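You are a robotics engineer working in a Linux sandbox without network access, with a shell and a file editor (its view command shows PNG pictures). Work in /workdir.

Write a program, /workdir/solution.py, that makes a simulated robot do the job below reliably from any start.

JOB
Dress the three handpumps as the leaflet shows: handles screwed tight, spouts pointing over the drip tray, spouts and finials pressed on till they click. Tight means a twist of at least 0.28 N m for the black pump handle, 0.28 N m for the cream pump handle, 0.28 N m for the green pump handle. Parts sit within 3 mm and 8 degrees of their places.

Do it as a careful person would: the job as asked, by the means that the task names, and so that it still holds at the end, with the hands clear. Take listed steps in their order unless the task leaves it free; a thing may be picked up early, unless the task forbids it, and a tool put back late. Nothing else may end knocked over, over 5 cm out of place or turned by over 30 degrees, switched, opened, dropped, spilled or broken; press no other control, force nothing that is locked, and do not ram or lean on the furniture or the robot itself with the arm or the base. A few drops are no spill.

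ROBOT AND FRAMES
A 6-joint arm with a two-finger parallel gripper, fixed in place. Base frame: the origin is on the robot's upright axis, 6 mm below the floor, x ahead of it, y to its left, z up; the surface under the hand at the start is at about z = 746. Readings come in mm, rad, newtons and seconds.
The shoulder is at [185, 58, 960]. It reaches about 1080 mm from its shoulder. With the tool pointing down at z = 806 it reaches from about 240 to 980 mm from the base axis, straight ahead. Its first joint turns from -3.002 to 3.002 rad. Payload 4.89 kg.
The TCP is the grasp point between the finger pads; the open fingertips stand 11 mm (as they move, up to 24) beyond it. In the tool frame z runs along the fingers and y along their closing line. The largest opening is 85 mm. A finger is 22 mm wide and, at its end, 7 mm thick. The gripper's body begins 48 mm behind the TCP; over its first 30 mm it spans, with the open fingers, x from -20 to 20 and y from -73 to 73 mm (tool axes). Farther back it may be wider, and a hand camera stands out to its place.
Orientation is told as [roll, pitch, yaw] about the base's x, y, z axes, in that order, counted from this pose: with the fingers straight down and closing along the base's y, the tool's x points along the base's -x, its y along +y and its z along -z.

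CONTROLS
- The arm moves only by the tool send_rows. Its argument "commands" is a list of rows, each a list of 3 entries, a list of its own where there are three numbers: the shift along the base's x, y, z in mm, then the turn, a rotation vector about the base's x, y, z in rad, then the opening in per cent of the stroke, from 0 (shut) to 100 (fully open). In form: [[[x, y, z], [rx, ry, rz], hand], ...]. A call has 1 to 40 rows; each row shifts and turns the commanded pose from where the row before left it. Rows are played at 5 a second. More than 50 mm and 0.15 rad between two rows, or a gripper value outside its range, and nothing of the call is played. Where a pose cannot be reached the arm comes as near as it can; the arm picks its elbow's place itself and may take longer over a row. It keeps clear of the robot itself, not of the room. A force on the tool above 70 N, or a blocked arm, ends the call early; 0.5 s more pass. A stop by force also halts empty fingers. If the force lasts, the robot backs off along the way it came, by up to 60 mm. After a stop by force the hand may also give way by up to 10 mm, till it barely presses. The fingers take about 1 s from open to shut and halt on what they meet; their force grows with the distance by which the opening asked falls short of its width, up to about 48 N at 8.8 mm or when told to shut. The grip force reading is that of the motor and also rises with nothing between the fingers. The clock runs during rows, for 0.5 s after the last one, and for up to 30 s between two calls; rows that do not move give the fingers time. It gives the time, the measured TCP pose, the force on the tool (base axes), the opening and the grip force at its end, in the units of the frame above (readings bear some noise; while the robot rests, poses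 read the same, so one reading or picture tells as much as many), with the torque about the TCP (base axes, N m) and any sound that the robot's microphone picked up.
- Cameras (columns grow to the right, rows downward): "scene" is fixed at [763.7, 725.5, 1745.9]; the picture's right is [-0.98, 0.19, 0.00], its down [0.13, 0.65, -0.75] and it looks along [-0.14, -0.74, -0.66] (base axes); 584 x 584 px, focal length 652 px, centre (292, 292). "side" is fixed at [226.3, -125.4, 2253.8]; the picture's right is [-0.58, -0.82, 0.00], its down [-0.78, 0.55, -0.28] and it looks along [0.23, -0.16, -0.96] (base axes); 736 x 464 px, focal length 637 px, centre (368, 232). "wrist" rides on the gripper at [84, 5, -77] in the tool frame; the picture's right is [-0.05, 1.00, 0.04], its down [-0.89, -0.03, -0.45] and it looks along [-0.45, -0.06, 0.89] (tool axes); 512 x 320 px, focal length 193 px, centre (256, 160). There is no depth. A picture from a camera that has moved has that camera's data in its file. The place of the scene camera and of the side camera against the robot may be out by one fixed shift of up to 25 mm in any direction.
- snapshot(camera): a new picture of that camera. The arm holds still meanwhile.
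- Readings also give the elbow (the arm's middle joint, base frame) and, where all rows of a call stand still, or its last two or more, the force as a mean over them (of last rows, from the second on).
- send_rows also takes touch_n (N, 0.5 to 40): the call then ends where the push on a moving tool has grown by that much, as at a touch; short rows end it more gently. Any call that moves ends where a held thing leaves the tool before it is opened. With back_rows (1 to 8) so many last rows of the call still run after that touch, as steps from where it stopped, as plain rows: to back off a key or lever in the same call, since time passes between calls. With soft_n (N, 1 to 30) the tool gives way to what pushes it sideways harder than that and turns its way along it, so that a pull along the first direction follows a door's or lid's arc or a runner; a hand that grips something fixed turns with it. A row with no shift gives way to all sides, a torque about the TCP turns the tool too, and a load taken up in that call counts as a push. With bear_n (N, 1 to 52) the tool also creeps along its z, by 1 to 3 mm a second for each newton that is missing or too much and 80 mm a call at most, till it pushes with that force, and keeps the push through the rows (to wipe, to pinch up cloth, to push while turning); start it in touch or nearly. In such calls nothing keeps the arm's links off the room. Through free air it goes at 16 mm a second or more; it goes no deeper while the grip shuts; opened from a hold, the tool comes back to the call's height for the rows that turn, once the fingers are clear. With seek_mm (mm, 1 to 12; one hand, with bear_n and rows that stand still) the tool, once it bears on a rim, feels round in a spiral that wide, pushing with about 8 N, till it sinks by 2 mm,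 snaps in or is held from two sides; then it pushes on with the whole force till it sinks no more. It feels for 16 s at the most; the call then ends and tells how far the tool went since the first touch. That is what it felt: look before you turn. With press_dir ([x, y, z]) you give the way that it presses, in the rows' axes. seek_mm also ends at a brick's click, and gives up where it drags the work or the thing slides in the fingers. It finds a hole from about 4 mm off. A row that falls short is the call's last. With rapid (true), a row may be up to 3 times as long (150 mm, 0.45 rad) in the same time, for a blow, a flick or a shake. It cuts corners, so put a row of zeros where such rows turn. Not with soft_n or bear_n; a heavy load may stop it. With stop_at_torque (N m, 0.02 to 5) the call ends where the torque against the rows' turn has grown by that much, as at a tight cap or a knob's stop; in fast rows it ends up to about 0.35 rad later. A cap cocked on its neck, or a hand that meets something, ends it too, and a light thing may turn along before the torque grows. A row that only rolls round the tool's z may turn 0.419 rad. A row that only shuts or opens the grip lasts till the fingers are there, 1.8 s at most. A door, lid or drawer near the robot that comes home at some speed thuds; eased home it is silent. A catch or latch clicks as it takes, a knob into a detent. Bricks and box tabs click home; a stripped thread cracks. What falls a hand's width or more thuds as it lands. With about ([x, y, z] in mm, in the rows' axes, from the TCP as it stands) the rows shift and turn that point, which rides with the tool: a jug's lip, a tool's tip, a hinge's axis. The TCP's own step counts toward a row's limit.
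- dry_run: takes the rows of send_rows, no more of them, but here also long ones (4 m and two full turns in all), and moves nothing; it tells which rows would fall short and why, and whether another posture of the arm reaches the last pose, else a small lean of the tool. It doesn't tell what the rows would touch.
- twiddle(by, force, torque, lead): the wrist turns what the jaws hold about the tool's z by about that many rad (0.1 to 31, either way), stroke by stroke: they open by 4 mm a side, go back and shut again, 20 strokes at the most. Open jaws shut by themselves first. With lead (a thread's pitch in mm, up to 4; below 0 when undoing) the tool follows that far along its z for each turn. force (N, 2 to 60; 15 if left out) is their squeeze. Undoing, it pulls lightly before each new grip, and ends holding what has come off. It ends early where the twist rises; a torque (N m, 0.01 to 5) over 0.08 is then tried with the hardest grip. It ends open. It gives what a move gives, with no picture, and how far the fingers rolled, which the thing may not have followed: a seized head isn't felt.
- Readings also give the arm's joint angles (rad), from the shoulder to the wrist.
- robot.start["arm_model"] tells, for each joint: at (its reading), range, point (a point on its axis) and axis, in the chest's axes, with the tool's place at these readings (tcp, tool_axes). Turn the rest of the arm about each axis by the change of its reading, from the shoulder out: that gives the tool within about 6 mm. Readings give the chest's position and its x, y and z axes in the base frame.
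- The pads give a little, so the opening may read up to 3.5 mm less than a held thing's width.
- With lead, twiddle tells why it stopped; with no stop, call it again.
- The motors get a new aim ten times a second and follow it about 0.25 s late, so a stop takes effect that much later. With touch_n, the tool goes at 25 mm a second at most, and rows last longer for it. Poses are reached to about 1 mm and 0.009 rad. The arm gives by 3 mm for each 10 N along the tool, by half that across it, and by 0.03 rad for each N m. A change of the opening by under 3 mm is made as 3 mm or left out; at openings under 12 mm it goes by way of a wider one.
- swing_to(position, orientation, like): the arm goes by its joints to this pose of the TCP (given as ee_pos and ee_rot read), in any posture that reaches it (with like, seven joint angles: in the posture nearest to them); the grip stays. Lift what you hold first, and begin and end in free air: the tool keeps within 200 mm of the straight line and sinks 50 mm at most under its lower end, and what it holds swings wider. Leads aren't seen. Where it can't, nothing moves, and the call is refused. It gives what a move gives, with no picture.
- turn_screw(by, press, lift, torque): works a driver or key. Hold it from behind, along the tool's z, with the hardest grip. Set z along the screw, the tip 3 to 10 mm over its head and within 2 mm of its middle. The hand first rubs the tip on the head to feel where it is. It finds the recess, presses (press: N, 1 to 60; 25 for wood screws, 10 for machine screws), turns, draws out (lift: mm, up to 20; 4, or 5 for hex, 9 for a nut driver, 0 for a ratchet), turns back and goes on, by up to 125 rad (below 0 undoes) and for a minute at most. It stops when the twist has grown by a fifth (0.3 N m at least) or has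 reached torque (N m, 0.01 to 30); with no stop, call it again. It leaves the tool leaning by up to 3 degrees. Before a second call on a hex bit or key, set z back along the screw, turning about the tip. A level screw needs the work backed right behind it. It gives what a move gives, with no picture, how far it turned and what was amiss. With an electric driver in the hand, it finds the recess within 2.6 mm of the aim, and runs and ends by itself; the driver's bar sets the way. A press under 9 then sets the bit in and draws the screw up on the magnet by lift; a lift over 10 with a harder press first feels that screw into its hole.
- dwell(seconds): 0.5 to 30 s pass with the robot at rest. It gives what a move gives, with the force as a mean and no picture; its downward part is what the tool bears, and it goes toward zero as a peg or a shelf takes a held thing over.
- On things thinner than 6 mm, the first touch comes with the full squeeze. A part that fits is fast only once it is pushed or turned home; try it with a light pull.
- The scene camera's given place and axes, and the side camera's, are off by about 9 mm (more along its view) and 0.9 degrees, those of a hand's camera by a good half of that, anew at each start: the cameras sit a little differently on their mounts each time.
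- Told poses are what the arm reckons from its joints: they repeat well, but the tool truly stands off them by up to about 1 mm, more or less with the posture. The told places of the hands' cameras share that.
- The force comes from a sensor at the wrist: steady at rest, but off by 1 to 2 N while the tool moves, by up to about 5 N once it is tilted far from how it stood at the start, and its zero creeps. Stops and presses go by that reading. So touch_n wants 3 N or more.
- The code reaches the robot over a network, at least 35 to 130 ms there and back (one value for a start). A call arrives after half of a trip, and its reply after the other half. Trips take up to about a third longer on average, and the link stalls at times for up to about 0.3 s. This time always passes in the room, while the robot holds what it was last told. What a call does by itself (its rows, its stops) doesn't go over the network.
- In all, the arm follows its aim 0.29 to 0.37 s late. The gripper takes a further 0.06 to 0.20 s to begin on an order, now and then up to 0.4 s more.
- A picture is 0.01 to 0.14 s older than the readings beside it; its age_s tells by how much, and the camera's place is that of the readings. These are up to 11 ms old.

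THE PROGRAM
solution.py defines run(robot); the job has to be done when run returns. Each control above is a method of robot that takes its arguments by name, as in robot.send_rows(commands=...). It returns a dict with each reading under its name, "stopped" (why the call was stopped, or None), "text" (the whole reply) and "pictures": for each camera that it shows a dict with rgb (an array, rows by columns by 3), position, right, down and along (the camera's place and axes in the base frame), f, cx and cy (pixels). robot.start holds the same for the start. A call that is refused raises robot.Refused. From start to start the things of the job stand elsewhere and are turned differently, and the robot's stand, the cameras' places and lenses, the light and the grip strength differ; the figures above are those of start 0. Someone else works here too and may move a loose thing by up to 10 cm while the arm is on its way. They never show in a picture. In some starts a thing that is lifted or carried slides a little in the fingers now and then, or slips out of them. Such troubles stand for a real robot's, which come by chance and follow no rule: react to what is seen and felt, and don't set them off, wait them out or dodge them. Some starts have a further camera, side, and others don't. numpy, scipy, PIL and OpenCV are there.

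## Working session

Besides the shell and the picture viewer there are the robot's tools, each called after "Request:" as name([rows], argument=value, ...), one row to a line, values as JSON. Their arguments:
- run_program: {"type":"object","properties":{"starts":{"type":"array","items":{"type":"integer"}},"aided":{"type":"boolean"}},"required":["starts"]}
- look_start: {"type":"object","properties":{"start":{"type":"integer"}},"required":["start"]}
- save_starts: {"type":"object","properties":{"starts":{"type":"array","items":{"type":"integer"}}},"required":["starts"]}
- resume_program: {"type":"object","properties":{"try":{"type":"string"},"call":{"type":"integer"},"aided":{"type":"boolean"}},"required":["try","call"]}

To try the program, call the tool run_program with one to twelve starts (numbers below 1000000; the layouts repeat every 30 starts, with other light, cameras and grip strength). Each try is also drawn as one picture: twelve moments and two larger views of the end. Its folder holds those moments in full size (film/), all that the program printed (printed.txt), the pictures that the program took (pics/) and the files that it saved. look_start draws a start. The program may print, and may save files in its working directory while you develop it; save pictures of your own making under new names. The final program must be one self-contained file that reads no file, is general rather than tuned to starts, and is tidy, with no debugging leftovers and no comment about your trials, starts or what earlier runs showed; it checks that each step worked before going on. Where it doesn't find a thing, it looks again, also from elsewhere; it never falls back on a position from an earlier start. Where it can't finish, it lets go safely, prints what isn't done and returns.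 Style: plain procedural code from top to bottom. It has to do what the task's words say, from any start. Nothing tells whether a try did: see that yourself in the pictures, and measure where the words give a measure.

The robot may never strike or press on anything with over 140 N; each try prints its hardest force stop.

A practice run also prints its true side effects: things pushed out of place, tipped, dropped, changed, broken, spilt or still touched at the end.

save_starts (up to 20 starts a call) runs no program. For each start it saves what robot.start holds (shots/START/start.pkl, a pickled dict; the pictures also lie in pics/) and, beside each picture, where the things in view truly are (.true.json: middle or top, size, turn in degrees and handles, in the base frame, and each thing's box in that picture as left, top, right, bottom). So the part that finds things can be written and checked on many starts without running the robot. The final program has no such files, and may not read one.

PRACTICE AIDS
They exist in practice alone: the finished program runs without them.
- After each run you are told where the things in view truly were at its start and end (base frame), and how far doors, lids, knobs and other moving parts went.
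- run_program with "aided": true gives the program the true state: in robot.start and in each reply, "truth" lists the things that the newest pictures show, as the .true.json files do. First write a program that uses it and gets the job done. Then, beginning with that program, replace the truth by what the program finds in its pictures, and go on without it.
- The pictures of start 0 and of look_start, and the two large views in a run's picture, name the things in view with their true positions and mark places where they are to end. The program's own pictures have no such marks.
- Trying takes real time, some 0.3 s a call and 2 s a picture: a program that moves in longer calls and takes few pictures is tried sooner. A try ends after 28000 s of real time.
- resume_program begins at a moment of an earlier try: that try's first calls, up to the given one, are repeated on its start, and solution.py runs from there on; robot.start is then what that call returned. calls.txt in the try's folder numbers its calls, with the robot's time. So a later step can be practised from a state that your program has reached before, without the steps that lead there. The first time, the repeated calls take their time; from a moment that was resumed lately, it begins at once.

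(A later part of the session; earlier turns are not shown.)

```bash
cd /workdir; cat src/c_find.py; cat src/d_arm.py
```

```text
# ---------------------------------------------------------------- finding things

CELL = 3.0


def make_chart(views, low, high):
    """A grid over a part of the table, on which the pictures are laid at one height after another."""
    return dict(views=views, low=np.array(low, float), shape=tuple(((np.array(high) - low) / CELL).astype(int)), layers={}, images={})


def laid_flat(chart, view, image, height):
    back = inverse(camera(view))
    lens = np.array([[view["f"], 0, view["centre"][0]], [0, view["f"], view["centre"][1]], [0, 0, 1]])
    warp = lens @ np.c_[back[:3, :2] * CELL, carry(back, [*chart["low"], height])]
    return cv2.warpPerspective(image, warp, chart["shape"], flags=cv2.INTER_LINEAR | cv2.WARP_INVERSE_MAP)


def layer(chart, height, paint):
    """What the pictures agree on at a height: a paint's likeness or, with no paint, the edges' doubled direction."""
    if (height, paint) not in chart["layers"]:
        total, weights = 0, np.float32(0.1)
        for k, view in enumerate(chart["views"]):
            eye = camera(view)
            if (k, paint) not in chart["images"]:
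                image = likeness(view["rgb"], paint) if paint else view["rgb"]
                chart["images"][k, paint] = cv2.GaussianBlur(image, (0, 0), 0.3 * CELL * view["f"] / (eye[2, 3] - WORLD["table"]))
            if k not in chart["images"]:
                rays = np.dstack([(np.indices(view["free"].shape)[::-1].transpose(1, 2, 0) - view["centre"]) / view["f"], 1 + 0 * view["free"]])
                chart["images"][k] = view["free"] * np.maximum(-unit(rays) @ eye[2, :3], 0).astype(np.float32) ** 4
            flat, weight = (laid_flat(chart, view, chart["images"][key], height) for key in ((k, paint), k))
            if not paint:
                gx, gy = gradients(flat)
                flat = np.stack([gx * gx - gy * gy, 2 * gx * gy]) @ np.ones(3, np.float32)
                flat /= np.hypot(*flat) + 0.06 ** 2
            total, weights = total + flat * weight, weights + weight
        chart["layers"][height, paint] = total / weights
    return chart["layers"][height, paint]


def resting(thing, tilt, lift=0):
    """The thing's pose when it rests with this tilt (a rotation vector in degrees), with its middle over the origin."""
    rot = turn(np.array(tilt) * DEG)
    centre, low = rot @ thing["shape"]["middle"], (thing["shape"]["corners"] @ rot[2]).min()
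    return pose(Z * (WORLD["table"] + lift) - np.r_[centre[:2], low] * size(thing), rot)


def candidates(chart, thing, rest, spins, count):
    """The places and turns at which a resting thing suits the chart best, as (merit, pose)."""
    model, shape, above = dict(thing, pose=rest), thing["shape"], np.array([20, 10, 9000])
    edges = shape["edges"][contour(model, above)]
    edges = edges[~hidden_by(model, above, spot(model, edges[:, :3])) & (np.abs(unit(edges[:, 3:6]) @ rest[2, :3]) < 0.4)]
    edges = thinned(edges[spot(model, edges[:, :3])[:, 2] < WORLD["table"] + 90], 70)
    skin = spot(model, shape["skin"])
    index = thinned(np.flatnonzero((skin[:, 2] < WORLD["table"] + 60) & ~hidden_by(model, above, skin)), 40)
    points = spot(model, np.vstack([edges[:, :3], shape["inner"][index]]))
    heights = 6 * np.round(points[:, 2] / 6)
    layers = [layer(chart, h, paint) for h, paint in zip(heights, [None] * len(edges) + list(shape["paint"][index]))]
    columns, rows = chart["shape"]
    best, best_spin = np.zeros((2, rows, columns), np.float32)
    for spin in spins:
        steps = np.round(points @ turn(Z * spin).T / CELL).astype(int)
        doubled = 2 * (heading(rest[:3, :3] @ edges[:, 3:6].T) + spin)
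        sums = np.zeros((2, rows * columns), np.float32)
        for k, shift in enumerate(np.clip(steps[:, 1] * columns + steps[:, 0], 1 - rows * columns, rows * columns - 1)):
            target, source = (slice(max(s, 0), rows * columns + min(s, 0)) for s in (-shift, shift))
            if k < len(edges):
                sums[0, target] -= np.float32([np.cos(doubled[k]), np.sin(doubled[k])]) @ layers[k].reshape(2, -1)[:, source]
            else:
                sums[1, target] += layers[k].ravel()[source]
        merit = (sums[0] / len(edges) * sums[1] / len(index)).reshape(rows, columns)
        best_spin[merit > best] = spin
        best = np.maximum(best, merit)
    found = []
    for _ in range(count):
        row, column = np.unravel_index(best.argmax(), best.shape)
        found.append((best[row, column], pose([*(chart["low"] + CELL * np.array([column, row])), 0], turn(Z * best_spin[row, column])) @ rest))
        cv2.circle(best, (int(column), int(row)), 5, 0, -1)
    return found


def best_views(views, at, count):
    """The pictures that show a place most closely."""
    around = at + np.array(list(itertools.product((-20, 0, 20), repeat=3)))
    worth = [len(in_sight(view, around, [])) / np.linalg.norm(camera(view)[:3, 3] - at) ** 2 for view in views]
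    return [views[k] for k in np.argsort(worth)[::-1][:count] if worth[k] > 0]


def chart_round(views, at, reach):
    return make_chart(views, at[:2] - reach, at[:2] + reach)


def whole_chart(views):
    eyes = np.array([camera(view)[:2, 3] for view in views])
    return make_chart(views, eyes.min(0) - 420, eyes.max(0) + 420)


def find_plinth(plinth, out, back):
    """Find the plinth, the table's height and the common size in two rows of pictures taken with the hand facing opposite ways."""
    rest, views = resting(plinth, (0, 0, 0)), out + back
    places = [candidates(whole_chart(out), plinth, rest, np.arange(0, 360, 3) * DEG, 1)[0][1]]
    at, spins = places[0][:3, 3], heading(places[0][:3, 0]) + np.arange(-5, 6) * DEG
    chart, tried = chart_round(out, at, 270), []
    for table, scale in itertools.product(WORLD["table"] + np.arange(-24, 25, 6), np.arange(0.88, 1.13, 0.02)):
        WORLD.update(table=table, size=scale)
        tried.append((*candidates(chart, plinth, resting(plinth, (0, 0, 0)), spins, 1)[0], table, scale))
    _, first, WORLD["table"], WORLD["size"] = max(tried, key=lambda entry: entry[0])
    second = candidates(chart_round(back, at, 270), plinth, resting(plinth, (0, 0, 0)), spins, 1)[0][1]
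    error = np.clip((second - first)[:3, 3] / 2, -15, 15)
    WORLD["mount"] = pose(error @ camera(best_views(out, at, 1)[0])[:3, :3])
    plinth["pose"] = shifted(first, error)
    calibrate([plinth], views, (6, 5, 5, 4, 4, 3, 3, 5, 4, 3, 2, 2, 1.5))


def take_best(thing, guesses, views):
    thing.update(max(guesses, key=lambda guess: edge_match(guess, views)))


def find_leaflet(leaflet, plinth, views):
    """The leaflet stands behind the plinth: find its foot, then one side, then the other."""
    chart, spins = chart_round(views, spot(plinth, (0, 380, 0)), 400), heading(plinth["pose"][:3, 0]) + np.arange(-25, 26) * DEG
    leaflet["size"] = 0.9
    foot = candidates(chart, leaflet, resting(leaflet, (0, 0, 0)), spins, 1)[0][1]
    guess = dict(leaflet, pose=foot)
    views = [view for view in views if len(outline(guess, view, [])) > 10]
    fit(guess, views, (0, 5, 0, 0, 0, 2), frame=foot)
    take_best(guess, [dict(guess, pose=guess["pose"] @ pose(X * d)) for d in range(-150, 151, 3)], views)
    settle(guess, views)
    half = leaflet["shape"]["corners"][:, 0].max()
    take_best(leaflet, [dict(guess, size=0.9 + d, pose=guess["pose"] @ pose(X * side * half * d))
                        for side in (-1, 1) for d in np.arange(-0.15, 0.15, 0.005)], views)


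def find_spouts(spouts, rack, views):
    """The spouts stand in the rack's cups; see which way each one is turned."""
    for spout, x in zip(spouts, PUMPS):
        foot = spot(rack, (x, 0, 14))
        near = best_views(views, foot + Z * 80, 5)
        guesses = [dict(spout, pose=pose(foot, turn(Z * spin))) for spin in np.arange(0, 360, 6) * DEG]
        guesses = sorted(guesses, key=lambda guess: -edge_match(guess, near, 4))[:6]
        for guess in guesses:
            fit(guess, near, (1, 1, 1, 3, 3, 6), frame=pose(foot + Z * 9))
        DEBUG.append([(round(heading((inverse(rack['pose'])@g['pose'])[:3,1])/DEG),round(float(edge_match(g,near)),2)) for g in guesses])
        take_best(spout, guesses, near)


def overlaps(thing):
    """Whether the thing would lie inside another one."""
    points = spot(thing, thinned(thing["shape"]["inner"], 150))
    near = [t for t in neighbours(thing) if np.linalg.norm(middle(t) - middle(thing)) < t["shape"]["radius"] + thing["shape"]["radius"]]
    return any((depth_in(t, points) > 0).mean() > 0.12 for t in near)


def upright(thing):
    return thing["pose"][2, 2] > 0.97


def settle(thing, views, reaches=(4, 3, 2, 2, 1.5)):
    """Fit a thing at rest: one that stands on the table can only slide and turn."""
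    standing = upright(thing) and abs(thing["pose"][2, 3] - WORLD["table"]) < 0.5
    fit(thing, views, (5, 5, 0, 0, 0, 5) if standing else (5, 5, 5, 4, 4, 4), reaches)


RESTS = {"handle": [((87, 0, 0), 0), ((90, 0, 0), 12)]}
ROUND = ("collar", "ferrule", "finial", "handle")


def search(things, chart, rests=None):
    """Give each of these things the best free place that the chart offers it."""
    guesses = []
    for thing in {id(t["shape"]): t for t in things}.values():
        for tilt, lift in rests or RESTS.get(thing["kind"], [((0, 0, 0), 0)]):
            step = 7 if thing["kind"] in ROUND and not any(tilt) else min(6 / thing["shape"]["radius"], 0.3)
            places = candidates(chart, thing, resting(thing, tilt, lift), np.arange(0, 2 * np.pi, step), 60)
            free = (guess for guess in (dict(thing, pose=at) for merit, at in places if merit > 0.02) if not overlaps(guess))
            for guess in itertools.islice(free, len(things) + 4):
                views = best_views(chart["views"], middle(guess), 5)
                settle(guess, views)
                guesses.append((match(guess, views), guess))
    for score, guess in sorted(guesses, key=lambda entry: -entry[0]):
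        wanting = [t for t in things if t["pose"] is None and t["shape"] is guess["shape"]]
        if not overlaps(guess):
            DEBUG.append((guess["kind"], bool(wanting), score))
        if wanting and score > 0.1 and not overlaps(guess):
            wanting[0]["pose"] = guess["pose"]
DEBUG=[]


# ---------------------------------------------------------------- the arm and the hand

ARM = dict(robot=None, tool=None, aim=None, width=85.0, order=100.0, reply=None, held=None, grip=None)


def learn_arm(robot):
    model, chest = robot.start["arm_model"], np.array(robot.start["chest position"])
    p, side = np.array(model["point"]), np.array(model["axis"][1])
    flat = p - np.outer(p @ side, side)
    ARM.update(robot=robot, base=chest + p[0], side=(p[5] - p[0]) @ side, limits=np.delete(model["range"], 2, 0),
               upper=np.linalg.norm(flat[3] - flat[1]), fore=np.linalg.norm(flat[4] - flat[3]),
               crank=abs((p[6] - p[5]) @ model["axis"][5]), hand=(model["tcp"] - p[5]) @ model["axis"][6])
    note(robot.start)


def posture(tool):
    """The joint angles for a pose, how much more the arm could stretch, and points from the wrist to the elbow."""
    z = tool[:3, 2]
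    wrist = tool[:3, 3] - ARM["hand"] * z - ARM["base"]
    pan = heading(wrist) - np.arcsin(min(ARM["side"] / np.hypot(wrist[0], wrist[1]), 1))
    out, side = np.array([np.cos(pan), np.sin(pan), 0]), np.array([-np.sin(pan), np.cos(pan), 0])
    crank = unit(Z * (z @ out) - out * z[2])
    end = wrist - ARM["crank"] * crank
    a, b, span = ARM["upper"], ARM["fore"], np.hypot(end @ out, end[2])
    bend = np.arccos(np.clip((span ** 2 - a ** 2 - b ** 2) / (2 * a * b), -1, 1))
    lift = np.arctan2(end @ out, end[2]) - np.arctan2(b * np.sin(bend), a + b * np.cos(bend))
    angles = np.array([pan, lift, bend, lift + bend + np.arctan2(crank[2], crank @ out), np.arccos(np.clip(z @ side, -1, 1)),
                       np.arctan2(crank @ tool[:3, 1], -crank @ tool[:3, 0])])
    elbow = a * (np.sin(lift) * out + np.cos(lift) * Z)
    return angles, a + b - span, ARM["base"] + np.array([wrist, end - 20 * crank, end - (ARM["side"] + 10) * side, elbow])


def reachable(tool, spare=8):
    angles, stretch, links = posture(tool)
    return bool(stretch > spare and np.all((angles > ARM["limits"][:, 0] + 0.1) & (angles < ARM["limits"][:, 1] - 0.1))
                and 0.35 < angles[4] < 2.8 and angles[3] > 0.5 and np.hypot(*(links[0] - ARM["base"])[:2]) > 230)


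def fingertip(width):
    """How far the fingertips stand beyond the TCP."""
    return 24 - 13.2 * (max(width - 8, 0) / 77) ** 2.4


def hand_boxes(width):
    """The half of the hand at y > 0: rows of middle, half sizes and turn about x, in the tool frame."""
    h, tip = width / 2, fingertip(width)
    rows = [(0, h + 3.5, tip - 19, 11, 3.5, 19, 0), (0, h + 10, tip - 22, 7.5, 3, 16, 0)]
    joints = np.array([(13, -77), (h + 6.5, tip - 44), (h + 25, tip - 46), (min(55 + h / 3, 62), -62 - 0.56 * h)])
    for a, b, half in zip(joints, joints[1:], (19.5, 14, 14)):
        rows.append((0, *(a + b) / 2, half, np.linalg.norm(b - a) / 2 + 5, 6.5, heading(b - a)))
    return np.array(rows + [(0, 0, -75, 16, 19, 26.5, 0), (0, 0, -85, 22, 50, 16, 0), (-42, 0, -103, 12, 20, 19, 0),
                            (83, 0, -96, 18, 16, 20, 0), (52, 0, -115, 16, 7, 12, 0)])


def hand_corners(width):
    rows = hand_boxes(width)
    signs = np.array(list(itertools.product((-1, 1), repeat=3)))
    half = np.array([r[:3] + (signs * r[3:6]) @ turn(X * r[6]).T for r in rows])
    return np.stack([half, half * [1, -1, 1]], 1)


def hand_gaps(tool, width, cloud):
    """The gap between each box of the hand and the points; the last entry is that of the wrist and the forearm."""
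    local = (cloud - tool[:3, 3]) @ tool[:3, :3]
    arm = np.hypot(np.maximum(np.hypot(local[:, 0], local[:, 1]) - 39, 0), np.maximum(np.abs(local[:, 2] + 200) - 102, 0)).min(initial=99)
    links = posture(tool)[2]
    high = cloud[cloud[:, 2] > links[:, 2].min() - 100]
    for a, b in zip(links, links[1:]):
        t = np.clip((high - a) @ (b - a) / ((b - a) @ (b - a)), 0, 1)
        arm = min(arm, np.linalg.norm(high - a - np.outer(t, b - a), axis=1).min(initial=999) - 55)
    arm = min(arm, links[:, 2].min() - WORLD["table"] - 60)
    x, y, z = local[(np.abs(local - [22, 0, -50]) < [115, 110, 115]).all(1)].astype(np.float32).T
    cx, cy, cz, hx, hy, hz, a = hand_boxes(width).astype(np.float32).T[..., None]
    y, z = np.abs(y) - cy, z - cz
    dx, dy, dz = np.abs(x - cx) - hx, np.abs(y * np.cos(a) + z * np.sin(a)) - hy, np.abs(z * np.cos(a) - y * np.sin(a)) - hz
    gaps = (np.sqrt(np.maximum(dx, 0) ** 2 + np.maximum(dy, 0) ** 2 + np.maximum(dz, 0) ** 2)
            + np.minimum(np.maximum(np.maximum(dx, dy), dz), 0))
    return np.append(gaps.min(1, initial=35), arm)


def hand_pose(at, facing, lean=0.0):
    """The tool pointing down, its camera looking toward a heading, and the fingers leaning that way."""
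    return pose(at, turn(Z * facing) @ turn(-Y * lean) @ np.diag([-1.0, 1.0, -1.0]))


def note(reply):
    tool = pose(reply["ee_pos"], Rotation.from_euler("xyz", reply["ee_rot"]).as_matrix() @ np.diag([-1.0, 1.0, -1.0]))
    ARM.update(tool=tool, aim=tool, width=reply["grip_width"], reply=reply)
    if ARM["held"] is not None:
        ARM["held"]["pose"] = tool @ ARM["grip"]
    return reply


def route(a, b, step=45):
    """Poses from a to b, one for each row, that go round the robot and keep the last joint within its range."""
    pa, pb = a[:3, 3] - ARM["base"], b[:3, 3] - ARM["base"]
    roll_a, roll_b = posture(a)[0][5], posture(b)[0][5]
    count = int(np.linalg.norm(pb - pa) / step) + 1
    while True:
        poses = [a]
        for t in np.arange(1, count + 1) / count:
            at = pa + t * (pb - pa)
            at[:2] *= (np.hypot(*pa[:2]) * (1 - t) + np.hypot(*pb[:2]) * t) / np.hypot(*at[:2])
            z = unit(a[:3, 2] * (1 - t) + b[:3, 2] * t)
            x = unit(np.cross(poses[-1][:3, 1], z))
            p = pose(ARM["base"] + at, np.stack([x, np.cross(z, x), z], 1))
            poses.append(p @ pose(rot=turn(Z * (roll_a + t * (roll_b - roll_a) - posture(p)[0][5]))))
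        excess = max(max(np.linalg.norm(q[:3, 3] - p[:3, 3]) / step, np.linalg.norm(turn_between(p, q)) / 0.145)
                     for p, q in zip(poses, poses[1:]))
        if excess <= 1 or count > 200:
            return poses[1:]
        count = int(count * excess) + 1


def play(poses, **options):
    """Send the tool through the poses; a stop ends it."""
    for k in range(0, len(poses), 40):
        chain = [ARM["aim"]] + poses[k:k + 40]
        rows = [[(q[:3, 3] - p[:3, 3]).round(3).tolist(), turn_between(p, q).round(5).tolist(), ARM["order"]]
                for p, q in zip(chain, chain[1:])]
        reply = note(ARM["robot"].send_rows(commands=rows, **options))
        if reply["stopped"] or "bear_n" in options:
            break
        ARM["aim"] = chain[-1]
    return reply


def move(target, step=45, rest=0, **options):
    return play(route(ARM["aim"], target, step) + [target] * rest, **options)


def jaws(width):
    ARM["order"] = float(np.clip(width / 0.85, 0, 100))
    return play([ARM["aim"]] * 2)


def snap():
    """A picture from the hand's camera, with the fingers masked."""
    view = make_view(ARM["robot"].snapshot(camera="wrist")["pictures"]["wrist"])
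    mask = np.zeros(view["free"].shape, np.uint8)
    for corners in hand_corners(ARM["width"])[:5].reshape(-1, 8, 3):
        pixels = project(view, carry(ARM["tool"], corners))[0]
        cv2.fillConvexPoly(mask, cv2.convexHull(pixels.round().astype(np.int32)), 1)
    view["free"][cv2.dilate(mask, np.ones((7, 7))) > 0] = 0
    return view
```

```bash
cd /workdir; cat src/x_exp.py; cat off.py t2.py t3.py e6.py tile.py
```

```text
import pickle,time
np.set_printoptions(suppress=True,linewidth=170,precision=2)
def say(tag):
    r=ARM['reply'];skip=('clock','ee_','ft_force','wrist_t','grip_w','grasp_f','joint','elbow','chest')
    print(tag,'t',r['clock'],'p',r['ee_pos'],'F',r['ft_force'],'T',r['wrist_torque'],'w',r['grip_width'],r['grasp_force'],[l[:110] for l in r['text'].split('\n') if not l.startswith(skip+('mean',))],[k for k in r if k not in KEYS]);KEYS.update(r)
N=[0];KEYS=set()
def draw(view,things,name):
    im=cv2.resize(view['rgb']*(.7+.3*view['free'][...,None]),None,fx=2,fy=2,interpolation=cv2.INTER_CUBIC).clip(0,255).astype(np.uint8)
    for t in things:
        i=outline(t,view,neighbours(t))
        for p in project(view,spot(t,t['shape']['edges'][i,:3]))[0]: im[int(p[1]*2+1),int(p[0]*2+1)]=(0,255,255)
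    N[0]+=1;cv2.imwrite('d%02d_%s.png'%(N[0],name),im[...,::-1])
def setup(robot):
    learn_arm(robot)
    WORLD.update(mount=pose([2.97,-1.9,.2],turn(np.array([.95,1.2,3.8])/1000)),size=286/300,table=746.3)
    names=[(k,None) for k in ['plinth','spout rack','peg board','tray','grid']+['collar']*2+['ferrule']*3+['finial']*3]+[('clip',c) for c in('red','blue','yellow')]+[('handle',c) for c in('black','cream','green')]+[('spout',None)]*3
    WORLD['things']=[make_thing(k,c,p) for (k,c),p in zip(names,pickle.load(open('/workdir/meas.pkl','rb')))]
    return WORLD['things']
def at_h(p,h): return shifted(p,Z*(h-p[2,3]))
def go(t,h=1030):
    a=ARM['aim'];play(route(a,at_h(a,h))+route(at_h(a,h),at_h(t,h))+route(at_h(t,h),t)+[t])
def tipat(p,facing,lean,w,back=0):
    t=hand_pose(p,facing,lean*DEG);return shifted(t,-t[:3,2]*(fingertip(w)-back))
def pick(t,g,op,h=1030,lift=40):
    ARM['order']=op/.85;go(shifted(g,Z*30),h);move(g,10,1);say('at '+t['kind']);jaws(0);say('shut')
    ARM.update(held=t,grip=inverse(ARM['tool'])@t['pose']);move(shifted(g,Z*lift),10);say('lifted')
def inhand(name):
    t=ARM['held'];v=snap();g=ARM['grip']
    fit(t,[v],(2,1,1,1,3,1 if t['kind']!='spout' else 3),(6,5,4,3,2,1.5),ARM['tool']@pose([0,0,15]))
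    ARM['grip']=inverse(ARM['tool'])@t['pose'];print('  inhand',g[:3,3],'->',ARM['grip'][:3,3],turn_between(g,ARM['grip'])/DEG,edge_match(t,[v]))
    draw(v,[t,WORLD['things'][0]],name)
def tool_for(p): return p@inverse(ARM['grip'])
def rel(t): 
    r=inverse(WORLD['things'][0]['pose'])@t['pose'];print('  rel',t['kind'],r[:3,3]/WORLD['size'],turn_between(np.eye(4),r)/DEG)
def letgo(op):
    t=ARM['held'];rel(t);ARM['held']=None;jaws(op);say('open');move(shifted(ARM['aim'],Z*50),15,1);say('up')
    v=snap();fit(t,[v],(.5,.5,5,1,1,2));rel(t);draw(v,[t],'after')
def seek(n,mm=3):
    play([ARM['aim']]*5,bear_n=n,seek_mm=mm,press_dir=[0,0,-1]);say('seek');rel(ARM['held'])

def truth(name):
    r=ARM['robot'].snapshot(camera='scene');print('  TRUTH',[(t['centre'],t['yaw'],t['tilt']) for t in r['truth'] if name in t['name']])
def down(d,f=4,step=2):
    move(shifted(ARM['aim'],-Z*d),step,touch_n=f);say('down');rel(ARM['held']) if ARM['held'] else 0
def press(ds=(4,8,12,16,19)):
    a=ARM['aim']
    for d in ds:
        r=move(shifted(a,-Z*d),2,1);say('press')
        if 'click' in r['text']: break
    move(a,4,1);say('eased')
def height(t): return (t['pose'][2,3]-WORLD['table'])/WORLD['size']
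def insert(goal,entry,name,h=1100):
    T=ARM['held'];s=WORLD['size'];g0=(goal[2,3]-WORLD['table'])/s
    go(tool_for(shifted(goal,Z*(entry[0]-g0+12)*s)),h);inhand(name);move(tool_for(shifted(goal,Z*(entry[0]-g0+3)*s)),4,1);rel(T)
    for k in range(3):
        down((height(T)-g0+2)*s)
        if height(T)<g0+3: break
        seek(8)
def run(robot):
    th=setup(robot);P=th[0];s=WORLD['size'];back=heading(P['pose'][:3,1])
    slot=lambda x,y,z:P['pose']@pose(np.array([x,y,z])*s)
    def spun(goal,facing):
        t=tool_for(goal);return turned(goal,Z*(facing-heading(np.cross(t[:3,1],Z))),goal[:3,3])
    T=th[3];pick(T,tipat(spot(T,[0,28,9]),heading(-T['pose'][:3,0]),0,2),25)
    goal=slot(0,121,4);go(tool_for(shifted(goal,Z*30)));inhand('tray');move(tool_for(shifted(goal,Z*14)),8,1)
    down(20);letgo(16)
    T=th[4];pick(T,tipat(spot(T,[-55,0,18]),heading(T['pose'][:3,1]),0,11),30)
    goal=slot(0,121,6);go(tool_for(shifted(goal,Z*35)));inhand('grid');move(tool_for(shifted(goal,Z*26)),8,1)
    down(30);letgo(25)
    for n,(k,z,lean,off) in enumerate([(0,65,30,-40),(2,65,30,40),(1,135,0,0)]):
        T=th[19+k];g=tipat(spot(T,[0,0,9])+Z*(z-9)*s,heading(T['pose'][:3,1])+off*DEG,lean,10,16)
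        pick(T,g,30)
        insert(slot(PUMPS[n],55,30),[48],'spout');press();rel(T)
        letgo(30)
        if n==0: truth('spout')
    T=th[5];pick(T,tipat(spot(T,[0,0,7])+[1,0,0],0,25,51),68)
    insert(spun(slot(-110,0,27),back),[133],'collar');letgo(66)
    T=th[13];pick(T,tipat(spot(T,[0,-35.5,44]),heading(-T['pose'][:3,0]),0,4),25)
    insert(slot(-110,0,73),[133],'clip');letgo(20)
    T=th[7];pick(T,tipat(spot(T,[0,0,8]),back+1.2,0,25),42)
    insert(spun(slot(-110,0,89),back),[133],'ferrule');letgo(40)
    truth('')
    T=th[16];ax=T['pose'][:3,2];g=tipat(spot(T,[0,0,100]),heading(-ax),25,33,10);pick(T,g,50,lift=60)
    goal=spun(slot(-110,0,127),back-.9);print(posture(tool_for(goal)))
    insert(goal,[133],'handle');letgo(60);truth('black')
def cloud_but(*skip):
    return np.vstack([spot(t,t['shape']['skin']) for t in WORLD['things'] if not any(t is k for k in skip)])
def gap(tool,w,cloud):
    low=carry(tool,hand_corners(w))[...,2].min()-WORLD['table']
    return min(hand_gaps(tool,w,cloud[np.linalg.norm(cloud-tool[:3,3],axis=1)<450]).min(),low+6)
def resumed(robot):
    s0=pickle.load(open('/workdir/shots/0/start.pkl','rb'));robot.start['arm_model']=s0['arm_model']
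    return setup(robot)
def spun(goal,facing):
    t=tool_for(goal);return turned(goal,Z*(facing-heading(np.cross(t[:3,1],Z))),goal[:3,3])
_note=note
def note(r):
    if r.get('stopped') and 'changed by' not in r['stopped'] or r.get('heard'): print('   !!',r['clock'],r.get('stopped'),r.get('heard'))
    return _note(r)
def press(ds=(4,8,12,16,19)):
    a=ARM['aim']
    for d in ds:
        r=move(shifted(a,-Z*d),2,1);say('press')
        if r.get('heard'): break
    move(shifted(ARM['tool'],Z*.0),4,1);say('eased')
def roll(by,step=.3,**o):
    a=ARM['aim'];n=int(abs(by)/step)+1
    return play([a@pose(rot=turn(Z*by*k/n)) for k in range(1,n+1)],**o)
def dry(poses):
    chain=[ARM['aim']]+poses
    rows=[[(q[:3,3]-p[:3,3]).round(3).tolist(),turn_between(p,q).round(5).tolist(),100] for p,q in zip(chain,chain[1:])]
    return ARM['robot'].dry_run(commands=rows)
"""offline helpers"""
import pickle,types,time,glob,sys
exec(''.join(open(f).read() for f in sorted(glob.glob('/workdir/src/[a-w]_*.py'))))
np.set_printoptions(suppress=True,precision=2,linewidth=200)
def replay(shot):
    ARM['robot'].snapshot=lambda camera:dict(pictures=dict(wrist=shot['pic']))
    ARM.update(tool=shot['tool'],aim=shot['tool'],width=shot['width']);return snap()
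def load(k,run=None):
    st=pickle.load(open(f'/workdir/shots/{k%30}/start.pkl','rb'));learn_arm(types.SimpleNamespace(start=st))
    f=sorted(glob.glob(f'/workdir/runs/{run or "*"}_start{k}/survey.pkl'))[-1];S=pickle.load(open(f,'rb'))
    WORLD.update(table=740.,size=1.,things=[],views=[],mount=np.eye(4))
    T={}
    for s in S:
        for t in s.get('truth') or []: T[tuple(t['centre'])]=t
    return [replay(s) for s in S],list(T.values())
def overlay(view,things,z=1):
    im=cv2.resize(view['rgb'],None,fx=z,fy=z,interpolation=cv2.INTER_CUBIC).clip(0,255).astype(np.uint8)
    C=dict(ferrule=(0,255,255),finial=(255,0,255),collar=(0,0,255))
    for t in things:
        if t['pose'] is None: continue
        i=outline(t,view,neighbours(t))
        if len(i):
            p=((project(view,spot(t,t['shape']['edges'][i,:3]))[0]+.5)*z).astype(int);im[p[:,1],p[:,0]]=C.get(t['kind'],(0,255,0))
    return im
def show(ims,cols):
    ims=list(ims)
    h=max(i.shape[0] for i in ims);w=max(i.shape[1] for i in ims)
    ims=[np.pad(i,((0,h-i.shape[0]),(0,w-i.shape[1]),(0,0))) for i in ims]
    while len(ims)%cols: ims.append(ims[0]*0)
    cv2.imwrite('/workdir/v/a.png',np.vstack([np.hstack(ims[k:k+cols]) for k in range(0,len(ims),cols)]).clip(0,255).astype(np.uint8)[...,::-1])
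def grey(V):
    m=cv2.erode((V[0]['free']==0).astype(np.uint8),np.ones((21,21)))>0;g=np.mean([v['rgb'][m].mean(0) for v in V],0);WORLD['grey']=g/g.mean()
def restore(k):
    V,T=load(k);grey(V);_,WORLD['size'],WORLD['table'],WORLD['mount']=pickle.load(open(f'v/cal{k}.pkl','rb'))
    WORLD['things']=[dict(make_thing(a['kind'],a['colour']),**a) for a in pickle.load(open(f'v/found{k}.pkl','rb'))];WORLD['views']=V;return V,T
def crop(view,things,at,w,h,z=3):
    im=np.pad(overlay(view,things,z),((999,999),(999,999),(0,0)));p=(project(view,at)[0]*z).astype(int)+999
    return im[p[1]-h//2:p[1]+h//2,p[0]-w//2:p[0]+w//2]
from off import *
for k in map(int,sys.argv[1:]):
    V,T=load(k);grey(V);P=make_thing('plinth');L=make_thing('leaflet');WORLD['things']=[P,L];t0=time.time()
    find_plinth(P,V[:7],V[7:]);find_leaflet(L,P,V);ch=whole_chart(V);out='pl %.2f leaf %.2f %.3f '%(edge_match(P,V),edge_match(L,V),L['size'])
    for g in ([('spout rack',None)],[('grid',None)],[('tray',None)],[('handle',c) for c in('black','cream','green')],[('peg board',None)],[('clip',c) for c in('red','blue','yellow')],[('collar',None)]*3,[('ferrule',None),('finial',None)]*3):
        th=[make_thing(*a) for a in g];WORLD['things']+=th;DEBUG.clear();search(th,ch)
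        out+='%s %.2f/%.2f '%(g[0][0][:4],min([d[2] for d in DEBUG if d[1]],default=0),max([d[2] for d in DEBUG if not d[1]],default=0))
    th=[make_thing('spout') for _ in range(3)];WORLD['things']+=th;DEBUG.clear();find_spouts(th,WORLD['things'][2],V);out+=str([max(d,key=lambda e:e[1]) for d in DEBUG])
    err=[]
    for t in T:
        c=[np.linalg.norm(middle(q)[:2]-t['centre'][:2]) for q in WORLD['things'] if q['pose'] is not None and q['kind']==t['name'].split()[-1] and (q['colour'] or '') in t['name']]
        if min(c,default=999)>3: err.append((t['name'],round(min(c,default=999))))
    print(k,'%.0fs'%(time.time()-t0),out,err,flush=True)
    pickle.dump((P['pose'],WORLD['size'],WORLD['table'],WORLD['mount']),open(f'v/cal{k}.pkl','wb'))
    pickle.dump([{a:b for a,b in t.items() if a!='shape'} for t in WORLD['things']],open(f'v/found{k}.pkl','wb'))
from off import *
sheets=[]
for k in map(int,sys.argv[1:]):
    V,T=restore(k);P,L=WORLD['things'][:2];WORLD['things']=[P];calibrate([P],V,(6,5,5,4,4,3,3,2,2,1.5));s=WORLD['size']
    pickle.dump((P['pose'],WORLD['size'],WORLD['table'],WORLD['mount']),open(f'v/cal{k}.pkl','wb'))
    ch=chart_round(V,spot(P,[0,350,0]),400);res=[]
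    for m,at in candidates(ch,L,resting(L,(0,0,0)),heading(P['pose'][:3,0])+np.arange(-20,21)*DEG,4):
        vs=[v for v in V if len(outline(dict(L,pose=at),v,[]))>10]
        sc=[edge_match(dict(L,pose=at@pose([d,0,0])),vs) for d in range(-120,121,3)];d=np.argmax(sc)*3-120
        g=dict(L,pose=at@pose([d,0,0]));settle(g,vs,(8,6,5,4,3,2,2));res.append((edge_match(g,vs),m,d,g['pose']))
    e,m,d,L['pose']=max(res,key=lambda r:r[0]);r=inverse(P['pose'])@L['pose']
    offs=[]
    for sel,ax in ((lambda e:e[:,0]<-233,0),(lambda e:e[:,0]>233,0),(lambda e:e[:,2]>288,2)):
        o=[]
        for v in V:
            i=outline(L,v,[P]);i=i[sel(L['shape']['edges'][i])]
            if len(i)>4:
                p,sl,of,cl,_=edge_offsets(L,v,i,8);o+=list((of/(sl@L['pose'][:3,ax]))[cl>.5])
        offs.append(np.median(o) if o else np.nan)
    print(k,'s %.3f'%s,[(round(a,2),round(float(b),2),int(c)) for a,b,c,_ in res],r[:2,3],r[:2,3]/s,'%.1f'%(heading(r[:3,0])/DEG),np.array(offs),flush=True)
    u,w=np.meshgrid(np.arange(-233,234),np.arange(333,-1,-1));pts=spot(L,np.stack([u,w*.498,w*.867],-1));tot=0;ws=1e-30
    for v in V:
        px,d=project(v,pts);wt=sample(v['free'],px)*(d>10)*(100/np.linalg.norm(pts-camera(v)[:3,3],axis=-1))**20;tot=tot+sample(v['rgb'],px)*wt[...,None];ws=ws+wt
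    sheets.append((tot/ws[...,None])[120:])
    pickle.dump(L['pose'],open(f'v/leaf{k}.pkl','wb'))
show(sheets,3)
def run(robot):
    learn_arm(robot);c=robot.start['pictures']['scene'];p=np.array(c['position']);a=np.array(c['along'])
    mid=heading(p+a*(740-p[2])/a[2]-ARM['base']);shots=[]
    stops=[(740,b,90) for b in np.linspace(-48,48,7)]+[(450,b,-90) for b in np.linspace(50,-50,5)]
    move(at_h(ARM['aim'],1100))
    for r,b,f in stops:
        b=mid+b*DEG;t=hand_pose(np.r_[ARM['base'][:2]+r*np.array([np.cos(b),np.sin(b)]),1100],b+f*DEG,-15*DEG)
        move(t,rest=1);q=robot.snapshot(camera='wrist');shots.append(dict(pic=q['pictures']['wrist'],tool=ARM['tool'],width=ARM['width'],truth=q['truth']))
        if np.abs(ARM['tool']-t).max()>3: print('short',r,b,reachable(t))
    pickle.dump(shots,open('survey.pkl','wb'))
import sys,cv2,numpy as np
sc=float(sys.argv[1]);cols=int(sys.argv[2]);ims=[cv2.imread(f) for f in sys.argv[3:]]
ims=[cv2.resize(i,None,fx=sc,fy=sc,interpolation=cv2.INTER_AREA if sc<1 else cv2.INTER_CUBIC) for i in ims]
h=max(i.shape[0] for i in ims);w=max(i.shape[1] for i in ims)
ims=[np.pad(i,((0,h-i.shape[0]),(0,w-i.shape[1]),(0,0))) for i in ims]
for i,f in zip(ims,sys.argv[3:]): cv2.putText(i,f.split('/')[-1][:-4],(3,12),0,.4,(0,255,255),1)
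while len(ims)%cols: ims.append(ims[0]*0)
cv2.imwrite('v/a.png',np.vstack([np.hstack(ims[k:k+cols]) for k in range(0,len(ims),cols)]))
```

```bash
cd /workdir; cat e1.py e2.py e3.py e4.py e5.py; ls runs; ls shots/0 shots/0/pics
```

```text
def run(robot):
    th=setup(robot);P=th[0];s=WORLD['size'];back=heading(P['pose'][:3,1])
    print(posture(ARM['tool'])[0],robot.start['joint angles'])
    t=hand_pose([400,-200,800],-.7);go(t);say('go')
    for d in [0,0,.3,.3,.3,.3,-.3,-.3,-.3,-.3,2,-2,0]:
        r=note(robot.send_rows(commands=[[[d,0,0],[0,0,0],100]]));print(d,r['ee_pos'],r['ee_rot'],r['clock'])
    for w in (85,55,25,0):
        jaws(w);move(at_h(t,746.3+fingertip(w)+4));move(at_h(t,750),1,touch_n=3);say('touch %d tip %.1f'%(w,ARM['tool'][2,3]-746.3));move(t)
    slot=lambda x,y,z:P['pose']@pose(np.array([x,y,z])*s)
    T=th[3];pick(T,tipat(spot(T,[0,-28,9]),heading(-T['pose'][:3,1]),0,2),25)
    goal=slot(0,121,4)@pose(rot=turn(Z*np.pi));go(tool_for(shifted(goal,Z*30)));inhand('tray');move(tool_for(shifted(goal,Z*14)),8,1)
    move(tool_for(shifted(goal,-Z*5)),2,touch_n=4);say('down');letgo(16)
    T=th[4];pick(T,tipat(spot(T,[-55,0,17]),heading(T['pose'][:3,1]),0,11),30)
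    goal=slot(0,121,6);go(tool_for(shifted(goal,Z*35)));inhand('grid');move(tool_for(shifted(goal,Z*26)),8,1)
    move(tool_for(shifted(goal,-Z*5)),2,touch_n=4);say('down');letgo(25)
    for k,(z,lean) in enumerate([(75,25),(75,25),(135,0)]):
        T=th[19+k];g=tipat(spot(T,[0,0,z]),heading(T['pose'][:3,1]),lean,10,16)
        pick(T,g,30)
        goal=slot(PUMPS[k],55,48);go(tool_for(shifted(goal,Z*10)),1100);inhand('spout');move(tool_for(shifted(goal,Z*2)),4,1);rel(T)
        seek((12,25,40)[k])
        if k==0:
            for f in (18,24,30,40): play([ARM['aim']]*5,bear_n=f,press_dir=[0,0,-1]);say('bear');rel(T)
        letgo(30)
def run(robot):
    th=setup(robot);P=th[0];s=WORLD['size'];back=heading(P['pose'][:3,1])
    slot=lambda x,y,z:P['pose']@pose(np.array([x,y,z])*s)
    def spun(goal,facing):
        t=tool_for(goal);return turned(goal,Z*(facing-heading(np.cross(t[:3,1],Z))),goal[:3,3])
    T=th[3];pick(T,tipat(spot(T,[0,28,9]),heading(-T['pose'][:3,0]),0,2),25)
    goal=slot(0,121,4);go(tool_for(shifted(goal,Z*30)));inhand('tray');move(tool_for(shifted(goal,Z*14)),8,1)
    down(20);letgo(16)
    T=th[4];pick(T,tipat(spot(T,[-55,0,18]),heading(T['pose'][:3,1]),0,11),30)
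    goal=slot(0,121,6);go(tool_for(shifted(goal,Z*35)));inhand('grid');move(tool_for(shifted(goal,Z*26)),8,1)
    down(30);letgo(25)
    for n,(k,z,lean,off) in enumerate([(0,65,30,-40),(2,65,30,40),(1,135,0,0)]):
        T=th[19+k];g=tipat(spot(T,[0,0,9])+Z*(z-9)*s,heading(T['pose'][:3,1])+off*DEG,lean,10,16)
        pick(T,g,30)
        insert(slot(PUMPS[n],55,30),[48],'spout');press();rel(T)
        letgo(30)
        if n==0: truth('spout')
    T=th[5];pick(T,tipat(spot(T,[0,0,7])+[1,0,0],0,25,51),68)
    insert(spun(slot(-110,0,27),back),[133],'collar');letgo(66)
    T=th[13];pick(T,tipat(spot(T,[0,-35.5,44]),heading(-T['pose'][:3,0]),0,4),25)
    insert(slot(-110,0,73),[133],'clip');letgo(20)
    T=th[7];pick(T,tipat(spot(T,[0,0,8]),back+1.2,0,25),42)
    insert(spun(slot(-110,0,89),back),[133],'ferrule');letgo(40)
    truth('')
    T=th[16];ax=T['pose'][:3,2];g=tipat(spot(T,[0,0,100]),heading(-ax),25,33,10);pick(T,g,50,lift=60)
    goal=spun(slot(-110,0,127),back-.9);print(posture(tool_for(goal)))
    insert(goal,[133],'handle');letgo(60);truth('black')
    go(at_h(ARM['aim'],1120),1120)
def run(robot):
    th=resumed(robot);P=th[0];s=WORLD['size'];back=heading(P['pose'][:3,1])
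    slot=lambda x,y,z:P['pose']@pose(np.array([x,y,z])*s)
    th[3]['pose']=slot(0,121,4);th[4]['pose']=slot(0,121,8)
    for n,k in enumerate((0,2,1)): th[19+k]['pose']=slot(PUMPS[n],55,32)
    th[5]['pose']=slot(-110,0,28);th[13]['pose']=slot(-110,0,73);th[7]['pose']=slot(-110,0,89)
    T=th[17];ax=T['pose'][:3,2];cl=cloud_but(T);best=[]
    for lean in (30,40):
        for z in (70,80,90,100,110):
            g=tipat(spot(T,[0,0,z]),heading(-ax),lean,33,8);best.append((gap(g,48,cl),lean,z,g))
    print([b[:3] for b in best]);g=max(best,key=lambda b:b[0])[3]
    p0=T['pose']
    for k in range(3):
        pick(T,g,48,1100 if k==0 else 850,lift=60)
        if ARM['width']>20: break
        T['pose']=p0;ARM['held']=None;jaws(48)
    inhand('handle')
    best=[]
    for f in np.arange(-180,180,15):
        goal=spun(slot(-110,0,115),f*DEG);t=tool_for(goal)
        if reachable(t,120): best.append((gap(t,33,cl)+10*np.sin(posture(t)[0][4]),f,goal))
    print([(round(b[0]),b[1]) for b in best]);goal=max(best,key=lambda b:b[0])[2]
    go(tool_for(shifted(goal,Z*30)),1100);inhand('handle');move(tool_for(shifted(goal,Z*21)),4,1);rel(T)
    down(20);seek(8);truth('cream');inhand('on')
    T=ARM['held'];ARM['held']=None;jaws(60);a=ARM['aim'];truth('cream');move(shifted(a,-a[:3,2]*60),10,1);v=snap();draw(v,[T],'free');truth('cream')
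    move(shifted(ARM['aim'],Z*120))
    g=tipat(spot(T,[0,0,115]),back,0,36);go(g,1150);say('over')
    for k in range(3):
        r=note(robot.twiddle(by=12,force=15,torque=0.4,lead=1.5));print(r['text']);truth('cream')
        if r['stopped']: break
    jaws(60);move(shifted(ARM['aim'],Z*80),15)
    T=[t for t in th[10:13] if t['pose'][0,3]<400][0];pick(T,tipat(spot(T,[0,0,4]),back,0,23),40,1120)
    go(tool_for(spun(slot(-110,0,300),back)),1120);inhand('finial');move(tool_for(spun(slot(-110,0,290),back)),4,1)
    down(25);seek(8);press((4,8,12,16,20,24,28));letgo(40);truth('')
def run(robot):
    learn_arm(robot)
    def at(r,b,z): return hand_pose(np.r_[ARM['base'][:2]+r*np.array([np.cos(b),np.sin(b)]),z],b)
    print([k for k in robot.start],list(robot.start['arm_model']))
    for sg in (-1,1):
      for r,z in ((300,800),(450,1100),(450,800),(600,800),(740,1100),(740,800),(880,800))[::1 if sg<0 else 3]:
        ps=[at(r,-1.,z)]+([at(r,b,z) for b in(-.5,0,.5,1)] if sg>0 else [])+[at(r,sg*b*DEG,z) for b in np.arange(70,135 if sg<0 else 170,2 if sg<0 else 3)]
        d=dry(ps);import re;m=re.search(r'row\D*(\d+)',d['text'])
        print(r,z,d['text'][:230 if r==300 else 60].replace('\n','|'),posture(ps[int(m.group(1))-1])[0][:3] if m else '')
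    print({k:str(v)[:200] for k,v in d.items()})
    r=move(at(600,-110*DEG,1100));print(r['text'][-300:],r['stopped'],r['joint angles'],r['ft_force'])
def run(robot):
    th=resumed(robot);P=th[0];s=WORLD['size'];back=heading(P['pose'][:3,1])
    slot=lambda x,y,z:P['pose']@pose(np.array([x,y,z])*s)
    a=hand_pose([*slot(-110,0,0)[:2,3],997],back);move(a,4)
    roll(-2.8-posture(a)[0][5],.4);jaws(0);say('shut');a=ARM['aim']
    d=slot(0,0,0)[:3,3]-slot(-110,0,0)[:3,3]
    move(shifted(a,Z*35),8);move(shifted(a,Z*35+d));move(shifted(a,Z*18+d),5,1);down(30);truth('cream')
    for n in range(5):
        play([ARM['aim']]*3,bear_n=6);say('bear')
        for k in range(3):
            r=roll(5.4/3,.15,bear_n=6,stop_at_torque=.4);say('roll')
            if r['stopped']: break
        truth('cream')
        if r['stopped']: break
        jaws(55);roll(-5.4,.4);jaws(0)
    r=note(robot.twiddle(by=3,force=40,torque=0.45));print(r['text']);truth('cream')
    jaws(60);move(shifted(ARM['aim'],Z*100),15)
    T=th[10];g=tipat(spot(T,[0,0,4]),back+1.2,0,23);ARM['order']=50;go(g,1120)
    c=[t['centre'] for t in robot.snapshot(camera='scene')['truth'] if 'finial' in t['name'] and t['centre'][0]>600][0];T['pose'][:2,3]=c[:2]
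    pick(T,tipat(spot(T,[0,0,4]),back+1.2,0,23),40,850)
    go(tool_for(spun(slot(0,0,300),back)),1120);inhand('finial');move(tool_for(spun(slot(0,0,287),back)),4,1)
    down(25);seek(8);press((4,8,12,16,20,24,28));letgo(40);truth('finial');truth('cream')
003_start0
004_start0
005_start0
006_start0
007_start0
008_start0
009_start0
010_start0
011_start0
012_start0
013_start0
013_start1
013_start10
013_start11
013_start2
013_start3
013_start4
013_start5
013_start6
013_start7
013_start8
013_start9
014_start3
shots/0:
pics
start.pkl

shots/0/pics:
000_scene.json
000_scene.png
000_scene.true.json
000_side.json
000_side.png
000_side.true.json
000_wrist.json
000_wrist.png
000_wrist.true.json
```

View /workdir/start0/pics/000_scene.png

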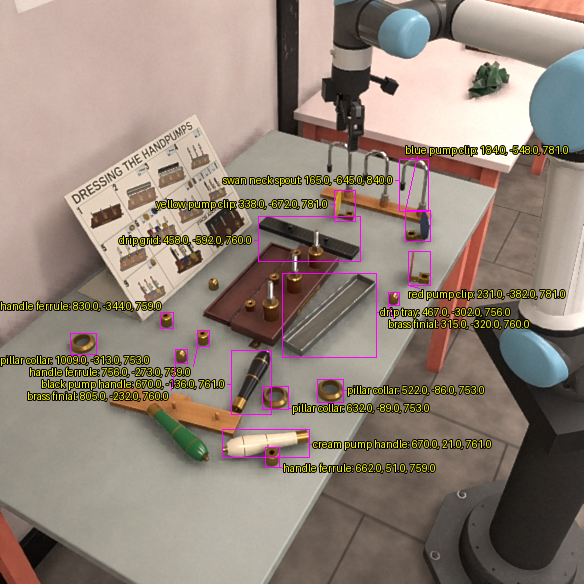

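```bash
cd /workdir; cut -c1-170 runs/012_start0/printed.txt | tail -48 | head -34; cut -c1-330 runs/014_start3/printed.txt | head -14
```

```text
bear t 424.9 p [537.5, -373.9, 991.6] F [-0.8, 0.5, 7.2] T [0.12, -0.06, -0.04] w 35.6 47.8 [] []
roll t 428.2 p [537.4, -373.9, 991.2] F [-1.2, 2.0, 6.5] T [-0.11, -0.19, 0.0] w 35.6 47.0 [] []
roll t 431.4 p [537.2, -374.3, 990.6] F [-2.6, 1.7, 5.8] T [0.12, -0.53, 0.01] w 35.6 48.1 [] []
roll t 434.7 p [536.7, -374.1, 989.9] F [-1.1, 3.1, 6.0] T [-0.61, -0.03, 0.0] w 35.3 48.4 [] []
  TRUTH [([537.0, -374.0, 938.0], 127.0, 0)]
bear t 443.0 p [536.7, -374.4, 987.6] F [-4.3, -1.4, 6.7] T [0.1, 0.04, 0.0] w 35.3 47.9 [] []
roll t 446.2 p [536.7, -374.0, 986.9] F [-5.3, 3.0, 5.7] T [-0.43, -0.13, 0.03] w 35.3 48.3 [] []
   !! 447.7 stopped in row 5: the torque grew by the amount asked; the commanded pose is now the measured one None
roll t 447.7 p [537.2, -373.9, 986.6] F [1.4, -0.6, 0.0] T [0.19, -0.06, -0.14] w 35.6 47.6 ['stopped in row 5: the torque grew by the amount asked; the commanded pose is
  TRUTH [([537.0, -374.0, 938.0], 7.0, 0)]
   !! 461.1 the twist at the wrist rose to the torque asked for None
clock: 461.1
ee_pos: [537.0, -373.9, 986.6]
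ee_rot: [0.006, -0.023, -0.311]
ft_force: [-0.3, 0.0, 0.4]
mean force: [-0.27, 0.16, 0.4]
wrist_torque: [-0.01, -0.04, -0.02]
grip_width: 53.6
grasp_force: 0.0
joint angles: [-0.895, 0.286, 0.0, 1.651, 1.955, 1.553, -0.585]
elbow: [140.9, -89.0, 1368.1]
chest position: [0.1, 0.0, 960.1]
chest axes: [[1.0, 0.0, 0.0], [0.0, 1.0, 0.0], [0.0, 0.0, 1.0]]
fingers rolled: 0.105
strokes: 2
stopped: the twist at the wrist rose to the torque asked for
  TRUTH [([537.0, -374.0, 938.0], 5.0, 0)]
at finial t 472.5 p [740.2, -256.3, 773.4] F [0.4, 0.0, 0.4] T [0.0, 0.05, -0.03] w 39.6 0.1 [] []
shut t 474.1 p [740.2, -256.3, 773.6] F [0.0, -0.1, 0.8] T [-0.01, 0.0, -0.02] w 23.6 47.7 [] []
lifted t 475.8 p [740.1, -256.3, 813.6] F [-0.5, 0.0, -0.7] T [-0.03, -0.04, -0.03] w 23.6 48.2 [] []
  inhand [ 0.03  0.3  27.3 ] -> [ 0.83  0.69 27.45] [-0.06  0.19 -0.01] (np.float64(0.6842322227160326), np.float64(55.33191630766401))
down t 484.1 p [537.3, -374.2, 1035.8] F [0.0, -0.3, 0.8] T [0.05, 0.01, -0.02] w 23.6 48.1 ['stopped in row 8: the force on the tool changed by as much as was asked; the
  rel finial [ -0.16  -0.08 274.87] [-0.09 -0.01 59.37]
   !! 489.2 stopped in row 5: it sank and bears again, or is held from two sides; the commanded pose is now the measured one None
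['stopped', 'text', 'clock', 'ee_pos', 'ee_rot', 'ft_force', 'wrist_torque', 'grip_width', 'grasp_force', 'joint angles', 'elbow', 'chest position', 'chest axes', 'truth', 'pictures', 'arm_model'] ['at', 'range', 'point', 'axis', 'slides', 'tcp', 'tool_axes']
300 800 would fall short: row 10, 11, 12, 13, 14, 15, 16, 17, 18, 19, 20, 21, 22, 23, 24, 25, 26, 27, 28, 29, 30, 31, 32, 33, 34 (row 10: the arm would meet the robot's body; short by 4.0 mm and 0.017 rad; no clear posture reaches the las [-1.96 -0.05  2.69]
450 1100 would fall short: row 15, 16, 17, 18, 19, 20, 21, 22, 23, 24 [-1.98 -0.14  1.81]
450 800 would fall short: row 16, 17, 18, 19, 20, 21, 22, 23, 24, 25 [-2.01  0.27  2.29]
600 800 would fall short: row 17, 18, 19, 20, 21, 22, 23, 24, 25, 26 [-1.97  0.53  1.85]
740 1100 would fall short: row 19, 20, 21, 22, 23, 24, 25, 26, 27, 28 [-2.    0.59  0.91]
740 800 would fall short: row 23, 24, 25, 26, 27, 28, 29, 30, 31, 32 [-2.14  0.79  1.37]
880 800 every row is in reach 
300 800 would fall short: row 28, 29, 30, 31, 32, 33, 34, 35, 36, 37, 38, 39 (row 28: the arm would meet the robot's body; short by 12.0 mm and 0.035 rad; no clear posture reaches the last pose from here; it does with the tool turned by [ [ 1.91 -0.05  2.69]
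600 800 would fall short: row 29, 30, 31, 32, 33, 34, 35, 36, 37, 38 [2.2  0.53 1.85]
Traceback (most recent call last):
```

Request:
save_starts(starts=[30,53,83])

```text
shots/30: start.pkl, pics/000_scene.true.json, pics/000_wrist.true.json, pics/000_side.true.json
shots/53: start.pkl, pics/000_scene.true.json, pics/000_wrist.true.json, pics/000_side.true.json
shots/83: start.pkl, pics/000_scene.true.json, pics/000_wrist.true.json, pics/000_side.true.json
```

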